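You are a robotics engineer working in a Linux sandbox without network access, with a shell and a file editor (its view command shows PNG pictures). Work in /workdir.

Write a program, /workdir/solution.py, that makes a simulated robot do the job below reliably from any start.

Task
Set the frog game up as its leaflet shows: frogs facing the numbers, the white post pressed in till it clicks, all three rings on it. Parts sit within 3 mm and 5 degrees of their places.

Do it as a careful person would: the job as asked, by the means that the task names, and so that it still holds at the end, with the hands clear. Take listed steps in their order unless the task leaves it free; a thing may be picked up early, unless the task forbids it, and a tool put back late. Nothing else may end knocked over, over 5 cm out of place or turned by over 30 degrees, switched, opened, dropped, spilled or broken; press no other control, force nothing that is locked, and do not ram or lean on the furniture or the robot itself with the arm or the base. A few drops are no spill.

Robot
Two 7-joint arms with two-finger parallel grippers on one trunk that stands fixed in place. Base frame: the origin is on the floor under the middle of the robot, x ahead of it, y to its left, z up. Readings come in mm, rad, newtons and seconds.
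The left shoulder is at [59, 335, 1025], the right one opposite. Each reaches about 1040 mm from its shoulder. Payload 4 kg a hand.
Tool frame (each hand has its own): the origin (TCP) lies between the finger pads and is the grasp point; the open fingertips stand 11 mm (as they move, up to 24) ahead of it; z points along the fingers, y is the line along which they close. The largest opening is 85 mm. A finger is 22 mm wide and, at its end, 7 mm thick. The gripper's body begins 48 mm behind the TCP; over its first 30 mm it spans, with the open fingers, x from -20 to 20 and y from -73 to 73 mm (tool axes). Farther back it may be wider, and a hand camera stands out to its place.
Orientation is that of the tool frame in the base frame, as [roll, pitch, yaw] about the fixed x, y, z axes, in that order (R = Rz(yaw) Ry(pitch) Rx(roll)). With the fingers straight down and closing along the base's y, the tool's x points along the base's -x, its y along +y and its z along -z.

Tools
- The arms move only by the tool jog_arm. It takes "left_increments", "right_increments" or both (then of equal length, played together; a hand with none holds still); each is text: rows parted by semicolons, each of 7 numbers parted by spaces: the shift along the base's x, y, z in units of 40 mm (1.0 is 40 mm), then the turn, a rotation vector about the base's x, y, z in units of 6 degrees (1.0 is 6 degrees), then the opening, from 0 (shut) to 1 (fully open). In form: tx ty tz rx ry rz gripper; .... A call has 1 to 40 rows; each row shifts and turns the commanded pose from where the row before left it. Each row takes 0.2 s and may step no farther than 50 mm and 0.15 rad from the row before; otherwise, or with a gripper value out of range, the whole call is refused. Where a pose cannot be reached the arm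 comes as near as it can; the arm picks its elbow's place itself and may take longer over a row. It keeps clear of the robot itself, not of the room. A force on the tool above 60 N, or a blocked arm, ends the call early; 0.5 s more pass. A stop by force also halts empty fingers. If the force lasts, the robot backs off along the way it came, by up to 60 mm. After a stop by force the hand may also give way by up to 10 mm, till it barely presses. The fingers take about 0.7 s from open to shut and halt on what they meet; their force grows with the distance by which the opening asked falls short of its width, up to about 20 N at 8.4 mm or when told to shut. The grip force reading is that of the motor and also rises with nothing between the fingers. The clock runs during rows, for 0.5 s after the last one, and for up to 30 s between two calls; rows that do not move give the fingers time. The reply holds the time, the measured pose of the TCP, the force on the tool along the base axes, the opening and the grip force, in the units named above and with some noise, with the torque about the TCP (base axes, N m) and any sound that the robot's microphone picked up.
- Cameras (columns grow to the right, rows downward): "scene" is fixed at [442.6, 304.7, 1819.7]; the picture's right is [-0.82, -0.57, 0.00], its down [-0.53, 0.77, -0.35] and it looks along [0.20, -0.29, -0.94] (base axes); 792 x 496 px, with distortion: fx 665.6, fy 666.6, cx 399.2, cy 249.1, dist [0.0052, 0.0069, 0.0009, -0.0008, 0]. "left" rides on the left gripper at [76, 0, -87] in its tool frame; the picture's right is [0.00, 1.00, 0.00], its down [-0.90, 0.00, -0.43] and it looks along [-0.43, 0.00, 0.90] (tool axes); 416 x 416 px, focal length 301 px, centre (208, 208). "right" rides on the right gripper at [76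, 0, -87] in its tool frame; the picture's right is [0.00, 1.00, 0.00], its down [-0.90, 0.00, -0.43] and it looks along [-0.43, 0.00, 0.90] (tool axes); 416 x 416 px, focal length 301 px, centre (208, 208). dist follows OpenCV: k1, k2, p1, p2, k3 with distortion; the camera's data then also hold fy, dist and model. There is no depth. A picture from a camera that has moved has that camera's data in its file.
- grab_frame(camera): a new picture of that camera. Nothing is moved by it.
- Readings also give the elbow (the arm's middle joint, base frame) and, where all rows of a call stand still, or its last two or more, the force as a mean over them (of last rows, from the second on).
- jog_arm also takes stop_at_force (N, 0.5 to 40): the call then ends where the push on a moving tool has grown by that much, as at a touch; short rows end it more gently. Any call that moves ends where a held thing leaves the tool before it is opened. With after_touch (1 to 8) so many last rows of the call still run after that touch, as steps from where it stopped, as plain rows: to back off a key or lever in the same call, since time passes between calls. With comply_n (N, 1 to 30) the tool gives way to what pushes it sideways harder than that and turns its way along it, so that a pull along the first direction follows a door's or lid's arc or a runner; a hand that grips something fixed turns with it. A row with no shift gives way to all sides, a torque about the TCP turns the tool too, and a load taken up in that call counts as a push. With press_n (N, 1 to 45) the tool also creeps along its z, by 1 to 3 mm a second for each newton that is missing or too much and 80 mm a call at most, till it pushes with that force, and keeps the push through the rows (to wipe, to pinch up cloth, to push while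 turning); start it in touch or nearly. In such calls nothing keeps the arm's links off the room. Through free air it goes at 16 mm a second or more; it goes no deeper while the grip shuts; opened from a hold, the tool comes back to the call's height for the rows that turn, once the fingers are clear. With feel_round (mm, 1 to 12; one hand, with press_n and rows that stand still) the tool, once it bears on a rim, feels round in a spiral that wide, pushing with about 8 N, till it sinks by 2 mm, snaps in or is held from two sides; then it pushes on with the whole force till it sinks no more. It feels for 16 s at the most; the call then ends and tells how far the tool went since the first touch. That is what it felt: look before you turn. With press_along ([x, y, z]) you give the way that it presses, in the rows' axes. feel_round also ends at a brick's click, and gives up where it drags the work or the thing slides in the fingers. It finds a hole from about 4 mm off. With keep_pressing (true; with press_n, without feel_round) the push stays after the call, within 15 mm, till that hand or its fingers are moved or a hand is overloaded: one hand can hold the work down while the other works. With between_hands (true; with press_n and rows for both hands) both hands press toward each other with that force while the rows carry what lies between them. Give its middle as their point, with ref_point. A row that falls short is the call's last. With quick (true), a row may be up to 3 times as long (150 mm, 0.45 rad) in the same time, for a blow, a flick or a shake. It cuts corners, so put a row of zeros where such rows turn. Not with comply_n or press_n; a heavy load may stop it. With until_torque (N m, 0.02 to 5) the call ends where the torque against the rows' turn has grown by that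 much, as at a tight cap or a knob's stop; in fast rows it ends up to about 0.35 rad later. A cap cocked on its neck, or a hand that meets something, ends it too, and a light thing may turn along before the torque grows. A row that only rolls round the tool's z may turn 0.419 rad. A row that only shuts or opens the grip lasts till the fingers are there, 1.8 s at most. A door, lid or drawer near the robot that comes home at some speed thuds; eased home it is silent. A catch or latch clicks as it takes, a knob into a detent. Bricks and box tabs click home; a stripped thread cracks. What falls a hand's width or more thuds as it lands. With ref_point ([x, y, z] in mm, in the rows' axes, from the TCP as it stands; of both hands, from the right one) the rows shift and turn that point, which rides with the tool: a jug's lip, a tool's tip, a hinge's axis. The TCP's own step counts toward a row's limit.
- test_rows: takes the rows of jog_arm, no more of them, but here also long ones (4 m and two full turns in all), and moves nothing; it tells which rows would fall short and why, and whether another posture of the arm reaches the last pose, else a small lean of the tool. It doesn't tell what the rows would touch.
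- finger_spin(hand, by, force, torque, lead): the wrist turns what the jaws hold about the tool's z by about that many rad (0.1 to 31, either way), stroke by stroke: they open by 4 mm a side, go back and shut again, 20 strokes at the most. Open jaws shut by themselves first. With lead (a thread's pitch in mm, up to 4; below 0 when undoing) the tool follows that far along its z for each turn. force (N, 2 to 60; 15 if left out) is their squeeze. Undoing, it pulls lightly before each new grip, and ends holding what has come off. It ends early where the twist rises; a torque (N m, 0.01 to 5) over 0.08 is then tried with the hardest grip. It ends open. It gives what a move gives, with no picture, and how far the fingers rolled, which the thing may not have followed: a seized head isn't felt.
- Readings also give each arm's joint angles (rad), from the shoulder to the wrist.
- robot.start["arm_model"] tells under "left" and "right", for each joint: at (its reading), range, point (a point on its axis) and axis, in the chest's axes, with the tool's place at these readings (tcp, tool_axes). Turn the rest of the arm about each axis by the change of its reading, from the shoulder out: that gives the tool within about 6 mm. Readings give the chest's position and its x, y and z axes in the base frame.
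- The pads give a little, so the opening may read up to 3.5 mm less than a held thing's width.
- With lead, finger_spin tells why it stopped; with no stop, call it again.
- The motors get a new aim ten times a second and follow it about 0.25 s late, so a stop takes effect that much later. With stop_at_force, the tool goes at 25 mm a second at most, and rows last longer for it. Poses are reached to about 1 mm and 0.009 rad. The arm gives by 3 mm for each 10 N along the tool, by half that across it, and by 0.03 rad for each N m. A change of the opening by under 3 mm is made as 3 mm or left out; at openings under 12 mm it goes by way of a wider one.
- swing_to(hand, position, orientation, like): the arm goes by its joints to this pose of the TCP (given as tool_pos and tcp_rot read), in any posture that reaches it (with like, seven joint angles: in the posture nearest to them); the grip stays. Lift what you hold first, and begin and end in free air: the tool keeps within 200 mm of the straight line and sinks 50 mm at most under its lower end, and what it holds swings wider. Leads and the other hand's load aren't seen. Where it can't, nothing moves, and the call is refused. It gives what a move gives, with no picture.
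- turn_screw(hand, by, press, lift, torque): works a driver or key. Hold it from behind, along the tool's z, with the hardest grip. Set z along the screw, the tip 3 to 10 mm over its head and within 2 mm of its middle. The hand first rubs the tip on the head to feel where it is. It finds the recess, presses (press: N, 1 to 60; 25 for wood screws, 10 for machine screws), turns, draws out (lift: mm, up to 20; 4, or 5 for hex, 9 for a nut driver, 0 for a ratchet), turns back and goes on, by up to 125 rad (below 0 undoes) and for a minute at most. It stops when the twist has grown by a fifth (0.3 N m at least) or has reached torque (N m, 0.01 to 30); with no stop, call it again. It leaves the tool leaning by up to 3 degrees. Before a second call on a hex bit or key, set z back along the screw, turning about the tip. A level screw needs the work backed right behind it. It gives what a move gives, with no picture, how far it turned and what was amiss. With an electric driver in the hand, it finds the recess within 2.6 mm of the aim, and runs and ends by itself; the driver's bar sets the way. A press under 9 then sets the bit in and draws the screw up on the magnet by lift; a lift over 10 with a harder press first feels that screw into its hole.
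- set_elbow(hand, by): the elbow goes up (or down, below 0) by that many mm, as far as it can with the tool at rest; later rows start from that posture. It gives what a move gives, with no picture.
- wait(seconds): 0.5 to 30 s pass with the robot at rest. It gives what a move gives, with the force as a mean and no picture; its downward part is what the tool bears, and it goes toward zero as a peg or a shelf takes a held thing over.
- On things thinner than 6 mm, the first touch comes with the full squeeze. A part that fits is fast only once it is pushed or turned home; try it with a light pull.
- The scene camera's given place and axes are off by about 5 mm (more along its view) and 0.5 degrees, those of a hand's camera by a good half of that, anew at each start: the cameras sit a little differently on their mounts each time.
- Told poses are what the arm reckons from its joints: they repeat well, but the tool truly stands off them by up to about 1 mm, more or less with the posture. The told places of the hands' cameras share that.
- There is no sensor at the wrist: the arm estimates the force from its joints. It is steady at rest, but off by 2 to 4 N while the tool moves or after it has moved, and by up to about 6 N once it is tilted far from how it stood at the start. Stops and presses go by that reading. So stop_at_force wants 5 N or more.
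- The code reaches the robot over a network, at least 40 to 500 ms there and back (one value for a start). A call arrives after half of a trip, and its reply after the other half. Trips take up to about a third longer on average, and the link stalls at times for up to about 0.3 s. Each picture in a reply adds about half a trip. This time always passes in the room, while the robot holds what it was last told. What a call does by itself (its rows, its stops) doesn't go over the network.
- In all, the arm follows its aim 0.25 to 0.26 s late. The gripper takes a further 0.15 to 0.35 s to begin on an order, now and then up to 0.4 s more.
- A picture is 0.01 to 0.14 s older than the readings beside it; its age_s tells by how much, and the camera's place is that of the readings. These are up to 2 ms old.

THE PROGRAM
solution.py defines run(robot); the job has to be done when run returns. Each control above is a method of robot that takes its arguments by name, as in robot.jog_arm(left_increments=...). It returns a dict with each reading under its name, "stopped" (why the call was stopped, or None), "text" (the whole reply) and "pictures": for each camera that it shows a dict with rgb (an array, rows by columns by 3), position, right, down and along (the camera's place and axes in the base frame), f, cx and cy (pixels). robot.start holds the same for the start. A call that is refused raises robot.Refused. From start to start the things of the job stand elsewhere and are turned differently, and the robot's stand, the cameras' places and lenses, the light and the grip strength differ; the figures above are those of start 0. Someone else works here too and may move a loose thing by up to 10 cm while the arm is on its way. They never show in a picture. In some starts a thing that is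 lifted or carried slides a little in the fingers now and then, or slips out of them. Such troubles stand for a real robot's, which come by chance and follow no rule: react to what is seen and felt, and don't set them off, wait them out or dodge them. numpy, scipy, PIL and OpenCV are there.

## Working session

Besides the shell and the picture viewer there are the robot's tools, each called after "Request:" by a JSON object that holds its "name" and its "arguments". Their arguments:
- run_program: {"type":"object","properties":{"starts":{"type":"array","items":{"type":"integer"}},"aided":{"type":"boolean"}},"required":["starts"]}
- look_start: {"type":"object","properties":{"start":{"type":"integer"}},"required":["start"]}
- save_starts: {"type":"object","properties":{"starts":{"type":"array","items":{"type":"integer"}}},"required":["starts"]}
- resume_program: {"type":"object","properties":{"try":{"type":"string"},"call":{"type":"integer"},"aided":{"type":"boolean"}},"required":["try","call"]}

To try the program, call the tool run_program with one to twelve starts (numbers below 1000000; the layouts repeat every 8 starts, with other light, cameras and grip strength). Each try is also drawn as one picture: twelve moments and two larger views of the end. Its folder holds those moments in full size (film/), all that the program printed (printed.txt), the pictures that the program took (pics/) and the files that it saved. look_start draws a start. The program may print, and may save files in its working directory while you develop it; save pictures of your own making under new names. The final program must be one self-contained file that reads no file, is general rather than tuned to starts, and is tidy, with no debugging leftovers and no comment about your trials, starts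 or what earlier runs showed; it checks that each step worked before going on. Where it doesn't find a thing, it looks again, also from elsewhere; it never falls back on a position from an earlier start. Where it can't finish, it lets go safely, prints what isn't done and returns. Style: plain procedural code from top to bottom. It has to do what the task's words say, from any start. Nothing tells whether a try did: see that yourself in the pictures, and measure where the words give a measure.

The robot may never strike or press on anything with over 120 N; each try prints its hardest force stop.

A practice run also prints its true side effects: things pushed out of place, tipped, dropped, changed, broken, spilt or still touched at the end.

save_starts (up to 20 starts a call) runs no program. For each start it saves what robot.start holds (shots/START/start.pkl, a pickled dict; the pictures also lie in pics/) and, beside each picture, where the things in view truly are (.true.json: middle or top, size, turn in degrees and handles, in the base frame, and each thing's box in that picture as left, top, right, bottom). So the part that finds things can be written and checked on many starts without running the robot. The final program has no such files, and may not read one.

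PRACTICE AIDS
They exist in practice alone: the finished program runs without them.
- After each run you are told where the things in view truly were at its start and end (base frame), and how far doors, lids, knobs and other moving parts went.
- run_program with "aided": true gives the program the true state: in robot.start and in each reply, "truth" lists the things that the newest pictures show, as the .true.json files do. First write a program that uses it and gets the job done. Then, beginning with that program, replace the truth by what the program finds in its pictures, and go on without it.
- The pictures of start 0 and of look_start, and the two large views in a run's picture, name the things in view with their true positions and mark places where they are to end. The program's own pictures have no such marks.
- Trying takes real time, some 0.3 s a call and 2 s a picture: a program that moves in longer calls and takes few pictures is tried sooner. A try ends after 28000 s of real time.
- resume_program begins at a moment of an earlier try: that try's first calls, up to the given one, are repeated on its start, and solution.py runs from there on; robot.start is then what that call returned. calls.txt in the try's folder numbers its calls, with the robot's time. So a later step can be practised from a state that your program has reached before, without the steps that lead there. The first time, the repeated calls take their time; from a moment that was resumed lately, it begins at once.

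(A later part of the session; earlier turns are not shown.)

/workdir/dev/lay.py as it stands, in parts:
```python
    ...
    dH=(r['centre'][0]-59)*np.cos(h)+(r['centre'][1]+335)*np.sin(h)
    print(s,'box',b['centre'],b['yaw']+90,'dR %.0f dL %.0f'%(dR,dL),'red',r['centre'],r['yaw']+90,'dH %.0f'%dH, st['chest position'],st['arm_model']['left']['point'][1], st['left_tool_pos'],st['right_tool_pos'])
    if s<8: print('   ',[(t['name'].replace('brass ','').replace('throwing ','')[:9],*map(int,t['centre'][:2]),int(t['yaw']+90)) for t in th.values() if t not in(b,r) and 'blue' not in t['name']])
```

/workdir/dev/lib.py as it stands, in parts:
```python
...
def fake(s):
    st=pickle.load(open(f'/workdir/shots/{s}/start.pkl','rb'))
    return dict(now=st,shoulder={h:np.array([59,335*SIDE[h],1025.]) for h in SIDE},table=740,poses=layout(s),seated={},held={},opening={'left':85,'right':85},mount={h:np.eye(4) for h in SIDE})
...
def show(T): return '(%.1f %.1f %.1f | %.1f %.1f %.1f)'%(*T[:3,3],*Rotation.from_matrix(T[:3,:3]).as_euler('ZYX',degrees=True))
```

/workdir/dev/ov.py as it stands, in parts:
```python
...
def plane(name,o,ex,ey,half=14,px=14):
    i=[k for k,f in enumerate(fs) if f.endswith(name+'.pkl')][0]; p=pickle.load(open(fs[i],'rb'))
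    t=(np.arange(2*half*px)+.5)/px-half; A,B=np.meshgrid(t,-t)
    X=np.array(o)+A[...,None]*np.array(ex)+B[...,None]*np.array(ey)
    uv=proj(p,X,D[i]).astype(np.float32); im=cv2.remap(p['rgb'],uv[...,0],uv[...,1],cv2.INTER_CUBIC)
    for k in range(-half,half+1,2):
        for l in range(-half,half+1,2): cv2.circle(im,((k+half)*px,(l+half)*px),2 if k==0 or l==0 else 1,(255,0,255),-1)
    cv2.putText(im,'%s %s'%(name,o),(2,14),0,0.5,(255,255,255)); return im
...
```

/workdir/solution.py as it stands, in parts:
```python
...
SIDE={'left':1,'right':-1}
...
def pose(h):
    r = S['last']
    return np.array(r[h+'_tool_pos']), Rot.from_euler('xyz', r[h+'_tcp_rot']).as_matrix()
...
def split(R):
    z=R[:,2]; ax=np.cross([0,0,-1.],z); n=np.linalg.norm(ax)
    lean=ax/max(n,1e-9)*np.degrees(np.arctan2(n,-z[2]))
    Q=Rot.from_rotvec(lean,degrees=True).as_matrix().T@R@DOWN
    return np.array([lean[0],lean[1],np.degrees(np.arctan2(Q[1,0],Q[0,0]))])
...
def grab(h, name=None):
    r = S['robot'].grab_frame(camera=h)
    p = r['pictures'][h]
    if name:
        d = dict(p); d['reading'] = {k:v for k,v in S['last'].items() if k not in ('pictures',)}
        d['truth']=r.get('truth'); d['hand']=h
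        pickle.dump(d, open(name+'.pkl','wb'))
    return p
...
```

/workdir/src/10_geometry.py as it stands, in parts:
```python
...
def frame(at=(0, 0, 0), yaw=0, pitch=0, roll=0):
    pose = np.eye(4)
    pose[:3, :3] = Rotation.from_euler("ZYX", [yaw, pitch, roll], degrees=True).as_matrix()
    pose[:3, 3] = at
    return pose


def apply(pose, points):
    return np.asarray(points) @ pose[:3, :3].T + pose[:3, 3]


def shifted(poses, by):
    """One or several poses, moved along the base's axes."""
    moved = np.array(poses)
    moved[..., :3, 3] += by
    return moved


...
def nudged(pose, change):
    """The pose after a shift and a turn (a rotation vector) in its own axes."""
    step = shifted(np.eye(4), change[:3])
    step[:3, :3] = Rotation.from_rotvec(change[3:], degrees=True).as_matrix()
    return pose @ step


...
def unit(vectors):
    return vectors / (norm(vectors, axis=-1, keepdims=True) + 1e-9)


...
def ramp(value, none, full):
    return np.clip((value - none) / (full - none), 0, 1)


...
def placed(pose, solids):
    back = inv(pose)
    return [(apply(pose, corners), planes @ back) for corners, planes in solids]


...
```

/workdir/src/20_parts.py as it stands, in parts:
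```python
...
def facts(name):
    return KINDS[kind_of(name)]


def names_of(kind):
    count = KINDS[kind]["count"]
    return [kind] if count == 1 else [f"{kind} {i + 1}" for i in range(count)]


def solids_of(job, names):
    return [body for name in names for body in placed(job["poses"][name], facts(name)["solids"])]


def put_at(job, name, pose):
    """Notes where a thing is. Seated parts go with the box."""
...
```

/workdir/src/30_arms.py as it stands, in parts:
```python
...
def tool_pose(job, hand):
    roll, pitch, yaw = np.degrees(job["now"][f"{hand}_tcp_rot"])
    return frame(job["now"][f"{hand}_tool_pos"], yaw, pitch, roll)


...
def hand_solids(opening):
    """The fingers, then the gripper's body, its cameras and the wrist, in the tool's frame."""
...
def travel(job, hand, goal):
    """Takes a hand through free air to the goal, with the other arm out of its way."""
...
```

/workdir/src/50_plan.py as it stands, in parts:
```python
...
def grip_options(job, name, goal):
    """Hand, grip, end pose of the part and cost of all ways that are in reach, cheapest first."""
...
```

```bash
cd /workdir; cat > dev/p2.py <<'E'
exec(open('dev/lib.py').read())
for s in range(8):
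    job=fake(s); B=job['poses']['box']; print('layout',s,show(B))
    for d in (30,47,65,80):
        row=''
        for turn in (-10,-15,-20,-24,-28,-33,-38):
            best=(99,0)
            for a in (180,200,220,240,260):
                N=shifted(B,(d*np.cos(np.radians(a)),d*np.sin(np.radians(a)),0))@frame(yaw=turn)
                o=grip_options(job,'red board',N@STEPS[6][1])
                if o and o[0][3]<best[0]:
                    ob=[grip_options(job,n,N@STEPS[7][1]) for n in names_of('blue board')]
                    best=(o[0][3],a,min([x[0][3] for x in ob if x]+[99]))
            row+=' | %3d: %4.1f a%3d b%4.1f'%(turn,*best) if best[0]<99 else ' | %3d:    -           '%turn
        print('  d',d,row)
E
python3 dev/p2.py
```

```text
layout 0 (740.0 -9.9 804.0 | 5.0 0.0 0.0)
  d 30  | -10:  5.6 a180 b 1.3 | -15:  3.3 a180 b 1.3 | -20:  2.2 a180 b 1.3 | -24:  1.7 a200 b 1.4 | -28:  1.6 a220 b 1.6 | -33:  1.6 a220 b 2.7 | -38:  1.7 a240 b 4.9
  d 47  | -10:  3.7 a180 b 1.2 | -15:  2.3 a180 b 1.2 | -20:  1.6 a200 b 1.1 | -24:  1.4 a200 b 1.1 | -28:  1.4 a220 b 1.3 | -33:  1.5 a240 b 1.8 | -38:  1.7 a240 b 3.2
  d 65  | -10:  2.4 a180 b 1.2 | -15:  1.6 a200 b 1.1 | -20:  1.3 a200 b 1.1 | -24:  1.3 a220 b 1.0 | -28:  1.3 a220 b 1.1 | -33:  1.5 a240 b 1.3 | -38:  1.6 a240 b 2.0
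  d 80  | -10:  1.7 a180 b 1.2 | -15:  1.2 a200 b 1.1 | -20:  1.1 a200 b 1.0 | -24:  1.2 a220 b 1.0 | -28:  1.3 a220 b 1.0 | -33:  1.4 a240 b 1.0 | -38:  1.6 a240 b 1.4
layout 1 (719.9 -13.6 804.0 | 21.0 0.0 0.0)
  d 30  | -10:  5.8 a180 b 1.7 | -15:  6.4 a180 b 1.4 | -20:  8.5 a180 b 1.2 | -24:    -            | -28:    -            | -33:    -            | -38:    -           
  d 47  | -10:  5.8 a180 b 1.6 | -15:  5.9 a180 b 1.3 | -20:  6.9 a180 b 1.2 | -24:  8.9 a180 b 1.1 | -28:    -            | -33:    -            | -38:    -           
  d 65  | -10:  5.8 a180 b 1.5 | -15:  5.8 a180 b 1.2 | -20:  6.0 a180 b 1.1 | -24:  7.1 a180 b 1.1 | -28:  9.1 a180 b 1.0 | -33:  8.7 a200 b 1.0 | -38:  7.7 a200 b 0.9
  d 80  | -10:  5.8 a180 b 1.5 | -15:  5.8 a180 b 1.2 | -20:  5.8 a180 b 1.1 | -24:  6.2 a180 b 1.0 | -28:  7.5 a180 b 1.0 | -33:  6.8 a200 b 0.9 | -38:  6.2 a200 b 0.9
layout 2 (740.0 -3.9 804.0 | 7.0 0.0 0.0)
  d 30  | -10:    -            | -15:  7.7 a180 b 1.3 | -20:  5.6 a180 b 1.3 | -24:  4.7 a180 b 1.5 | -28:  4.3 a200 b 1.6 | -33:  4.1 a200 b 2.7 | -38:  4.1 a220 b 4.5
  d 47  | -10:  8.6 a180 b 1.3 | -15:  5.8 a180 b 1.3 | -20:  4.6 a180 b 1.2 | -24:  4.1 a200 b 1.2 | -28:  3.9 a200 b 1.3 | -33:  3.9 a220 b 1.6 | -38:  4.0 a220 b 2.8
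  d 65  | -10:  5.9 a180 b 1.3 | -15:  4.6 a180 b 1.2 | -20:  3.9 a200 b 1.1 | -24:  3.7 a200 b 1.1 | -28:  3.7 a220 b 1.1 | -33:  3.8 a220 b 1.2 | -38:  3.9 a240 b 1.9
  d 80  | -10:  4.8 a200 b 1.2 | -15:  3.9 a200 b 1.1 | -20:  3.6 a200 b 1.1 | -24:  3.6 a200 b 1.0 | -28:  3.6 a220 b 1.0 | -33:  3.7 a220 b 1.0 | -38:  3.9 a240 b 1.4
layout 3 (741.0 -11.1 804.0 | -5.0 0.0 0.0)
  d 30  | -10:  4.3 a180 b 1.3 | -15:  3.2 a200 b 1.4 | -20:  2.8 a200 b 2.0 | -24:  2.7 a200 b 3.2 | -28:  2.7 a220 b 4.8 | -33:  2.8 a240 b 6.7 | -38:  3.1 a240 b 6.7
  d 47  | -10:  3.2 a200 b 1.1 | -15:  2.7 a200 b 1.1 | -20:  2.5 a200 b 1.5 | -24:  2.4 a200 b 2.1 | -28:  2.6 a220 b 3.1 | -33:  2.7 a240 b 6.6 | -38:  3.0 a240 b 6.7
  d 65  | -10:  2.5 a200 b 1.0 | -15:  2.2 a200 b 1.0 | -20:  2.2 a200 b 1.1 | -24:  2.3 a220 b 1.3 | -28:  2.4 a220 b 1.9 | -33:  2.6 a240 b 3.7 | -38:  2.9 a260 b 6.9
  d 80  | -10:  2.1 a200 b 1.0 | -15:  2.0 a200 b 0.9 | -20:  2.1 a220 b 0.9 | -24:  2.2 a220 b 1.0 | -28:  2.4 a240 b 1.4 | -33:  2.6 a240 b 2.4 | -38:  2.8 a260 b 6.9
layout 4 (738.0 -10.0 804.0 | 1.0 0.0 0.0)
  d 30  | -10:  2.5 a180 b 2.0 | -15:  1.5 a180 b 2.6 | -20:  1.2 a200 b 3.3 | -24:  1.2 a220 b 4.3 | -28:  1.3 a220 b 5.9 | -33:  1.4 a240 b 9.5 | -38:  1.5 a240 b 9.6
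  d 47  | -10:  1.7 a180 b 1.5 | -15:  1.2 a200 b 1.6 | -20:  1.1 a220 b 2.1 | -24:  1.1 a220 b 2.8 | -28:  1.2 a220 b 3.8 | -33:  1.3 a240 b 6.3 | -38:  1.5 a260 b 9.7
  d 65  | -10:  1.2 a180 b 1.4 | -15:  1.0 a200 b 1.3 | -20:  1.0 a220 b 1.4 | -24:  1.1 a240 b 2.0 | -28:  1.2 a220 b 2.4 | -33:  1.3 a240 b 4.1 | -38:  1.4 a260 b 9.7
  d 80  | -10:  1.0 a200 b 1.4 | -15:  0.9 a220 b 1.3 | -20:  1.0 a220 b 1.2 | -24:  1.1 a240 b 1.4 | -28:  1.1 a220 b 1.5 | -33:  1.2 a240 b 2.8 | -38:  1.4 a260 b 7.0
layout 5 (746.0 -20.7 804.0 | 17.0 0.0 0.0)
  d 30  | -10:  8.1 a180 b 1.5 | -15:    -            | -20:    -            | -24:    -            | -28:    -            | -33:    -            | -38:    -           
  d 47  | -10:  6.9 a180 b 1.4 | -15:  9.1 a180 b 1.2 | -20:    -            | -24:    -            | -28:    -            | -33:    -            | -38:    -           
  d 65  | -10:  6.4 a180 b 1.4 | -15:  7.4 a180 b 1.2 | -20:    -            | -24:    -            | -28:    -            | -33:    -            | -38:    -           
  d 80  | -10:  6.3 a180 b 1.3 | -15:  6.7 a180 b 1.1 | -20:  8.4 a180 b 1.1 | -24:    -            | -28:    -            | -33:    -            | -38:    -           
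layout 6 (739.9 -32.7 804.0 | 20.0 0.0 0.0)
  d 30  | -10:    -            | -15:    -            | -20:    -            | -24:  4.9 a180 b 8.1 | -28:  2.9 a180 b99.0 | -33:  1.8 a180 b99.0 | -38:  1.3 a200 b99.0
  d 47  | -10:    -            | -15:    -            | -20:  5.2 a180 b 6.0 | -24:  3.2 a180 b 6.6 | -28:  2.0 a180 b 7.4 | -33:  1.4 a180 b99.0 | -38:  1.2 a200 b99.0
  d 65  | -10:    -            | -15:    -            | -20:  3.2 a180 b 4.9 | -24:  2.0 a180 b 5.3 | -28:  1.4 a180 b 5.8 | -33:  1.2 a200 b 5.7 | -38:  1.2 a220 b 6.5
  d 80  | -10:    -            | -15:  4.0 a180 b 4.2 | -20:  2.1 a180 b 4.4 | -24:  1.4 a180 b 4.5 | -28:  1.2 a200 b 4.3 | -33:  1.1 a220 b 4.6 | -38:  1.1 a220 b 5.1
layout 7 (769.0 -8.0 804.0 | -1.0 0.0 0.0)
  d 30  | -10:    -            | -15:    -            | -20:    -            | -24:    -            | -28:    -            | -33:    -            | -38:    -           
  d 47  | -10:    -            | -15:    -            | -20:    -            | -24:    -            | -28:    -            | -33:    -            | -38:    -           
  d 65  | -10:    -            | -15:    -            | -20:    -            | -24:    -            | -28:    -            | -33:    -            | -38:    -           
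  d 80  | -10:    -            | -15:    -            | -20:    -            | -24:    -            | -28:    -            | -33:    -            | -38:    -           
```

```bash
cd /workdir; cat > src/40_vision.py <<'E'
# ---------------------------------------------------------------- seeing

WOOD = np.array([190, 148, 106])
LENS_LEEWAY = (3, 3, 3, 0.3, 0.3, 0.3)
VIEW_LEEWAY = (0.4, 0.4, 0.4, 0.06, 0.06, 0.06)
ON_TABLE = (4, 4, 0.3, 0.05, 0.05, 4)


def take_view(job, hand):
    picture = job["robot"].grab_frame(camera=hand)["pictures"][hand]
    rgb, focus = picture["rgb"].astype(np.float32), picture["f"]
    centre = np.array([picture["cx"], picture["cy"]]) - 0.5
    if "dist" in picture:
        optics = np.array([[focus, 0, centre[0]], [0, picture["fy"], centre[1]], [0, 0, 1]])
        ideal = np.array([[focus, 0, centre[0]], [0, focus, centre[1]], [0, 0, 1]])
        rgb = cv2.undistort(rgb, optics, np.array(picture["dist"]), None, ideal)
    if hand not in job["gains"]:
        job["gains"][hand] = wood_gains(rgb)
    rgb = rgb * job["gains"][hand]
    told = frame(picture["position"])
    axes = np.c_[picture["right"], picture["down"], picture["along"]]
    told[:3, :3] = Rotation.from_matrix(axes).as_matrix()
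    hands = []
    for arm in SIDE:
        solids = hand_solids(int(job["now"][f"{arm}_gripper_width"]))
        hands += placed(tool_pose(job, arm), solids[:7] if arm == hand else solids)
    return dict(hand=hand, told=told, camera=told @ job["lenses"][hand], focus=focus,
                centre=centre, hands=hands, rgb=cv2.GaussianBlur(rgb, (0, 0), 0.6),
                light=cv2.GaussianBlur((rgb / 255) ** 2.2, (0, 0), 0.6))


def wood_gains(rgb):
    """Channel gains that give the table top its standard colour."""
    pixels = rgb.reshape(-1, 3) + 1
    green, blue = pixels[:, 1] / pixels[:, 0], pixels[:, 2] / pixels[:, 0]
    wooden = (abs(green - 0.78) < 0.15) & (abs(blue - 0.56) < 0.22) & (pixels[:, 0] > 60)
    return (WOOD / np.median(pixels[wooden], axis=0)).astype(np.float32)


def likeness(rgb, colour):
    """How much of the colour there is in each pixel, from 0 to 1."""
    red, green, blue = np.moveaxis(rgb + 4, -1, 0)
    if colour == "green":
        return ramp(green / red, 1.0, 1.25) * ramp(green / blue, 1.0, 1.1)
    if colour == "red":
        return ramp(green / red, 0.58, 0.45) * ramp(blue / green, 0.6, 0.75) * ramp(red, 35, 60)
    if colour == "blue":
        return ramp(blue / red, 1.15, 1.4) * ramp(blue / green, 1.05, 1.2) * ramp(blue, 35, 55)
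    if colour == "white":
        return ramp(blue / red, 0.74, 0.86) * ramp(green / red, 1.2, 1.08) * ramp(green, 60, 90)
    if colour == "brass":
        deep = ramp(blue / np.maximum(red, green), 0.44, 0.32)
        gleaming = ramp(np.minimum(red, green) - blue, 62, 82)
        return np.maximum(deep, gleaming) * ramp(green / red, 0.52, 0.62) * ramp(green / red, 1.7, 1.4)
    return np.max([likeness(rgb, one) for one in colour.split(" or ")], axis=0)


def colour_map(view, colour):
    if colour not in view:
        view[colour] = likeness(view["rgb"], colour).astype(np.float32)
    return view[colour]


def sample(image, pixels):
    pixels = pixels.astype(np.float32)
    return cv2.remap(image, pixels[..., 0], pixels[..., 1], cv2.INTER_LINEAR,
                     borderMode=cv2.BORDER_REPLICATE)


def project(view, points):
    local = (points - view["camera"][:3, 3]) @ view["camera"][:3, :3]
    return local[..., :2] / np.maximum(local[..., 2:], 5) * view["focus"] + view["centre"]


def unproject(view, pixels, height):
    """Where the rays through the pixels meet a level plane."""
    rays = np.c_[(pixels - view["centre"]) / view["focus"], np.ones(len(pixels))]
    rays, eye = rays @ view["camera"][:3, :3].T, view["camera"][:3, 3]
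    return eye + rays * ((height - eye[2]) / rays[:, 2:])


def in_picture(view, pixels, border):
    return np.all((pixels > border) & (pixels < np.array(view["rgb"].shape[1::-1]) - border), -1)


def hidden(eye, points, solids, margin=1.5):
    """Which points lie in or behind the solids, as seen from the eye."""
    covered = np.zeros(len(points), bool)
    for _, planes in solids:
        rate = (points - eye) @ planes[:, :3].T + 1e-9
        when = (margin - planes[:, :3] @ eye - planes[:, 3]) / rate
        covered |= (np.where(rate < 0, when, 0).max(1, initial=0)
                    < np.where(rate > 0, when, 1).min(1, initial=1))
    return covered


def size_of(name):
    """The middle of a thing in its own frame, and its radius about that."""
    corners = np.vstack([corners for corners, _ in facts(name)["solids"]])
    middle = (corners.min(0) + corners.max(0)) / 2
    return middle, norm(corners - middle, axis=1).max()


def blockers(job, view, name, pose):
    """The solids that may hide a thing near the pose in this view."""
    solids = view["hands"] + solids_of(job, [other for other in job["poses"] if other != name])
    if name == "box":
        return solids + placed(pose, facts(name)["solids"][1:])
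    middle, radius = size_of(name)
    eye = view["camera"][:3, 3]
    sight = apply(pose, middle) - eye
    near = []
    for corners, planes in solids:
        centre = corners.mean(0)
        nearest = eye + sight * np.clip((centre - eye) @ sight / (sight @ sight), 0, 1)
        if norm(centre - nearest) < radius + 25 + norm(corners - centre, axis=1).max():
            near.append((corners, planes))
    return near


def silhouette(view, solids):
    """Points along the outline of the solids taken together, and the picture's outward normals."""
    cover = np.zeros(2 * np.array(view["rgb"].shape[:2]), np.uint8)
    points, normals = [], []
    for corners, _ in solids:
        flat = project(view, corners)
        tails = cv2.convexHull(flat.astype(np.float32), returnPoints=False).ravel()
        heads = np.roll(tails, -1)
        cv2.fillConvexPoly(cover, np.round(flat[tails] * 32).astype(np.int32), 1, shift=4)
        edges = flat[heads] - flat[tails]
        lengths = norm(edges, axis=1) + 1e-9
        ends = np.cumsum(lengths)
        marks = np.arange(1, ends[-1], 2)
        edge = np.searchsorted(ends, marks)
        share = ((ends[edge] - marks) / lengths[edge])[:, None]
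        points.append(corners[tails[edge]] * share + corners[heads[edge]] * (1 - share))
        normals.append(unit(edges[edge, ::-1] * (1, -1)))
    points, normals = np.vstack(points), np.vstack(normals)
    outer = np.ones(len(points), bool)
    for distance in (1, 2.5):
        cells = np.round(2 * (project(view, points) + distance * normals)).astype(int)
        cells = np.clip(cells, 0, np.array(cover.shape[::-1]) - 1)
        outer &= cover[cells[:, 1], cells[:, 0]] == 0
    return points[outer], normals[outer]


def outline(view, name, pose, in_front):
    """The visible edges of a thing at a pose: points, their pixels and outward normals."""
    if name == "box":
        points = apply(pose, RIMS[0])
        along = np.cross(UP, RIMS[1]) @ pose[:3, :3].T
        normals = unit((project(view, points + 0.2 * along) - project(view, points))[:, ::-1] * (-1, 1))
    else:
        points, normals = silhouette(view, placed(pose, facts(name)["solids"]))
    pixels = project(view, points)
    seen = in_picture(view, pixels, 5) & ~hidden(view["camera"][:3, 3], points, in_front)
    return points[seen], pixels[seen], normals[seen]


def find_edges(view, name, pixels, normals, reach):
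    """How far along its normal the picture's edge lies from each pixel, and if one is there."""
    steps = np.arange(-reach - 3, reach + 3.01, 0.25)
    spots = pixels[:, None] + steps[:, None] * normals[:, None]
    rgb, light = sample(view["rgb"], spots), sample(view["light"], spots)
    colour = sample(colour_map(view, facts(name)["colour"]), spots)
    offsets = steps[12:-12]
    slope = norm(rgb[:, 10:-14] - rgb[:, 14:-10], axis=-1)
    if name == "box":
        gate = colour[:, 6:-18] * np.maximum(rgb[:, 6:-18, 1] > rgb[:, 18:-6, 1], 1 - colour[:, 18:-6])
    else:
        gate = colour[:, 4:-20] * (1 - colour[:, 22:-2])
    peak = (slope >= np.roll(slope, 1, 1)) & (slope >= np.roll(slope, -1, 1))
    peak[:, [0, -1]] = False
    merit = np.sqrt(slope) * gate * peak * np.exp(-(offsets / reach) ** 2)

    # Blur mixes light, not pixel values, so the edge's middle is sought in linear light.
    around = np.clip(merit.argmax(1)[:, None] + np.arange(-6, 7), 0, len(offsets) - 1)
    weight = np.take_along_axis(norm(light[:, 10:-14] - light[:, 14:-10], axis=-1), around, 1)
    weight = np.maximum(weight - 0.6 * weight.max(1, keepdims=True), 0) + 1e-12
    return dot(offsets[around], weight) / weight.sum(1), merit.max(1) > 0.8


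def pull(points, gradients):
    """How residuals change with a shift and a turn of the frame that the points are given in."""
    return np.c_[gradients, np.radians(np.cross(points, gradients))]


def pivot_of(job, name):
    """The frame in which a thing is free to move: the tool that holds it, or else a level one."""
    for hand, (held, _) in job["held"].items():
        if held == name:
            return tool_pose(job, hand)
    return frame(job["poses"][name][:3, 3])


def fit(job, views, leeway, reaches=(6, 4, 3, 2, 2)):
    """Adjusts poses till the outlines lie on the pictures' edges.

    `leeway` names the things (or hands, for their lenses) that may move and tells by about how
    much. Each camera may stand a little off too, but not the one that rides with a held part.
    """
    keys = list(leeway) + list(range(len(views)))
    slack = [np.multiply(VIEW_LEEWAY, 0.01 if view["hand"] in job["held"] else 1) for view in views]
    firmness = 1 / np.concatenate(list(leeway.values()) + slack) ** 2
    names = [key for key in leeway if key not in SIDE]
    pivots = {name: pivot_of(job, name) for name in names}
    firsts = {name: inv(pivots[name]) @ job["poses"][name] for name in names}
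    lenses = dict(job["lenses"])
    in_front = {(i, name): blockers(job, view, name, job["poses"][name])
                for i, view in enumerate(views) for name in names}
    change = np.zeros((len(keys), 6))
    for reach in reaches:
        rows, misses, weights = [np.zeros((0, change.size))], [[]], [[]]
        for (index, name), solids in in_front.items():
            view = views[index]
            points, pixels, normals = outline(view, name, job["poses"][name], solids)
            if len(points) < 5:
                continue
            offsets, found = find_edges(view, name, pixels, normals, reach)
            local = apply(inv(view["camera"]), points)
            gradient = np.c_[normals, -dot(normals, local[:, :2]) / local[:, 2]]
            gradient *= view["focus"] / local[:, 2:]
            turn = view["camera"][:3, :3].T @ pivots[name][:3, :3]
            row = np.zeros((len(points), len(keys), 6))
            row[:, keys.index(name)] = pull(apply(inv(pivots[name]), points), gradient @ turn)
            for key in {index, view["hand"]} & set(keys):
                row[:, keys.index(key)] = -pull(local, gradient)
            rows.append(row[found].reshape(-1, change.size))
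            misses.append(offsets[found])
            weights.append(np.full(found.sum(), 4.0 if name == "box" else 1.0))
        rows, misses, weights = np.vstack(rows), np.concatenate(misses), np.concatenate(weights)
        step = np.zeros(change.size)
        for width in (1, 0.5, 0.25, 0.25):
            trusted = rows.T * (weights / (1 + ((misses - rows @ step) / (width * reach)) ** 2))
            step = np.linalg.solve(trusted @ rows + np.diag(firmness),
                                   trusted @ misses - firmness * change.ravel())
        change += step.reshape(-1, 6)
        for key, own in zip(keys, change):
            if key in names:
                put_at(job, key, nudged(pivots[key], own) @ firsts[key])
            elif key in SIDE:
                job["lenses"][key] = nudged(lenses[key], own)
            else:
                views[key]["camera"] = nudged(views[key]["told"] @ job["lenses"][views[key]["hand"]], own)


def contrasts(view, name, pose, in_front, shifts, depth):
    """For each shift of a pose, the sum over its outline of the colour inside less that outside."""
    points, pixels, normals = outline(view, name, pose, in_front)
    if len(points) < 5:
        return np.zeros(len(shifts)), 0
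    some = slice(None, None, len(points) // 70 + 1)
    middle = points.mean(0)
    spots = pixels[some] + (project(view, middle + shifts) - project(view, middle))[:, None]
    across = normals[some] * max(depth * view["focus"] / norm(middle - view["camera"][:3, 3]), 1.5)
    colour = colour_map(view, facts(name)["colour"])
    return (sample(colour, spots - across) - sample(colour, spots + across)).mean(1) * len(points), len(points)


E
cat > dev/e6.py <<'E'
import pickle
def camera_over(at): return frame(at,-90)@np.diag([1.,-1,-1,1])@inv(LENS)
def run(robot):
    job=dict(robot=robot,now=robot.start,shoulder={h:np.array([59,335*SIDE[h],1025.]) for h in SIDE},table=740,poses={},seated={},held={},opening={'left':85,'right':85},lenses={h:np.eye(4) for h in SIDE},gains={})
    out=[]
    def snap(h):
        r=robot.grab_frame(camera=h); out.append((h,r['pictures'][h],{k:v for k,v in job['now'].items() if k!='pictures'},r.get('truth')))
    for h,y in (('left',300),('left',50),('right',-320),('right',-70)):
        travel(job,h,camera_over((650,y,1140))); snap(h); print(h,np.round(np.degrees(job['now'][h+'_joint angles'])),job['now']['t'])
    for h,y in (('right',-290),('left',250)):
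        travel(job,h,frame((690,y,760),180,10)@FINGERS_DOWN@frame((0,0,-150))); snap(h)
        travel(job,h,frame((690,y,760),180+SIDE[h]*30,55)@FINGERS_DOWN@frame((0,0,-150))); snap(h)
    pickle.dump(out,open('views.pkl','wb'))
E
cat src/*.py dev/e6.py > solution.py; python3 -c "
exec(open('solution.py').read()); print(camera_over((650,0,1140)).round(2), (camera_over((650,0,1140))@LENS).round(2))"
```

```text
[[ 9.00000e-01  0.00000e+00  4.30000e-01  6.18860e+02]
 [ 0.00000e+00 -1.00000e+00  0.00000e+00  0.00000e+00]
 [ 4.30000e-01  0.00000e+00 -9.00000e-01  1.02876e+03]
 [ 0.00000e+00  0.00000e+00  0.00000e+00  1.00000e+00]] [[ 0.00e+00 -1.00e+00  0.00e+00  6.50e+02]
 [-1.00e+00 -0.00e+00  0.00e+00  0.00e+00]
 [ 0.00e+00  0.00e+00 -1.00e+00  1.14e+03]
 [ 0.00e+00  0.00e+00  0.00e+00  1.00e+00]]
```

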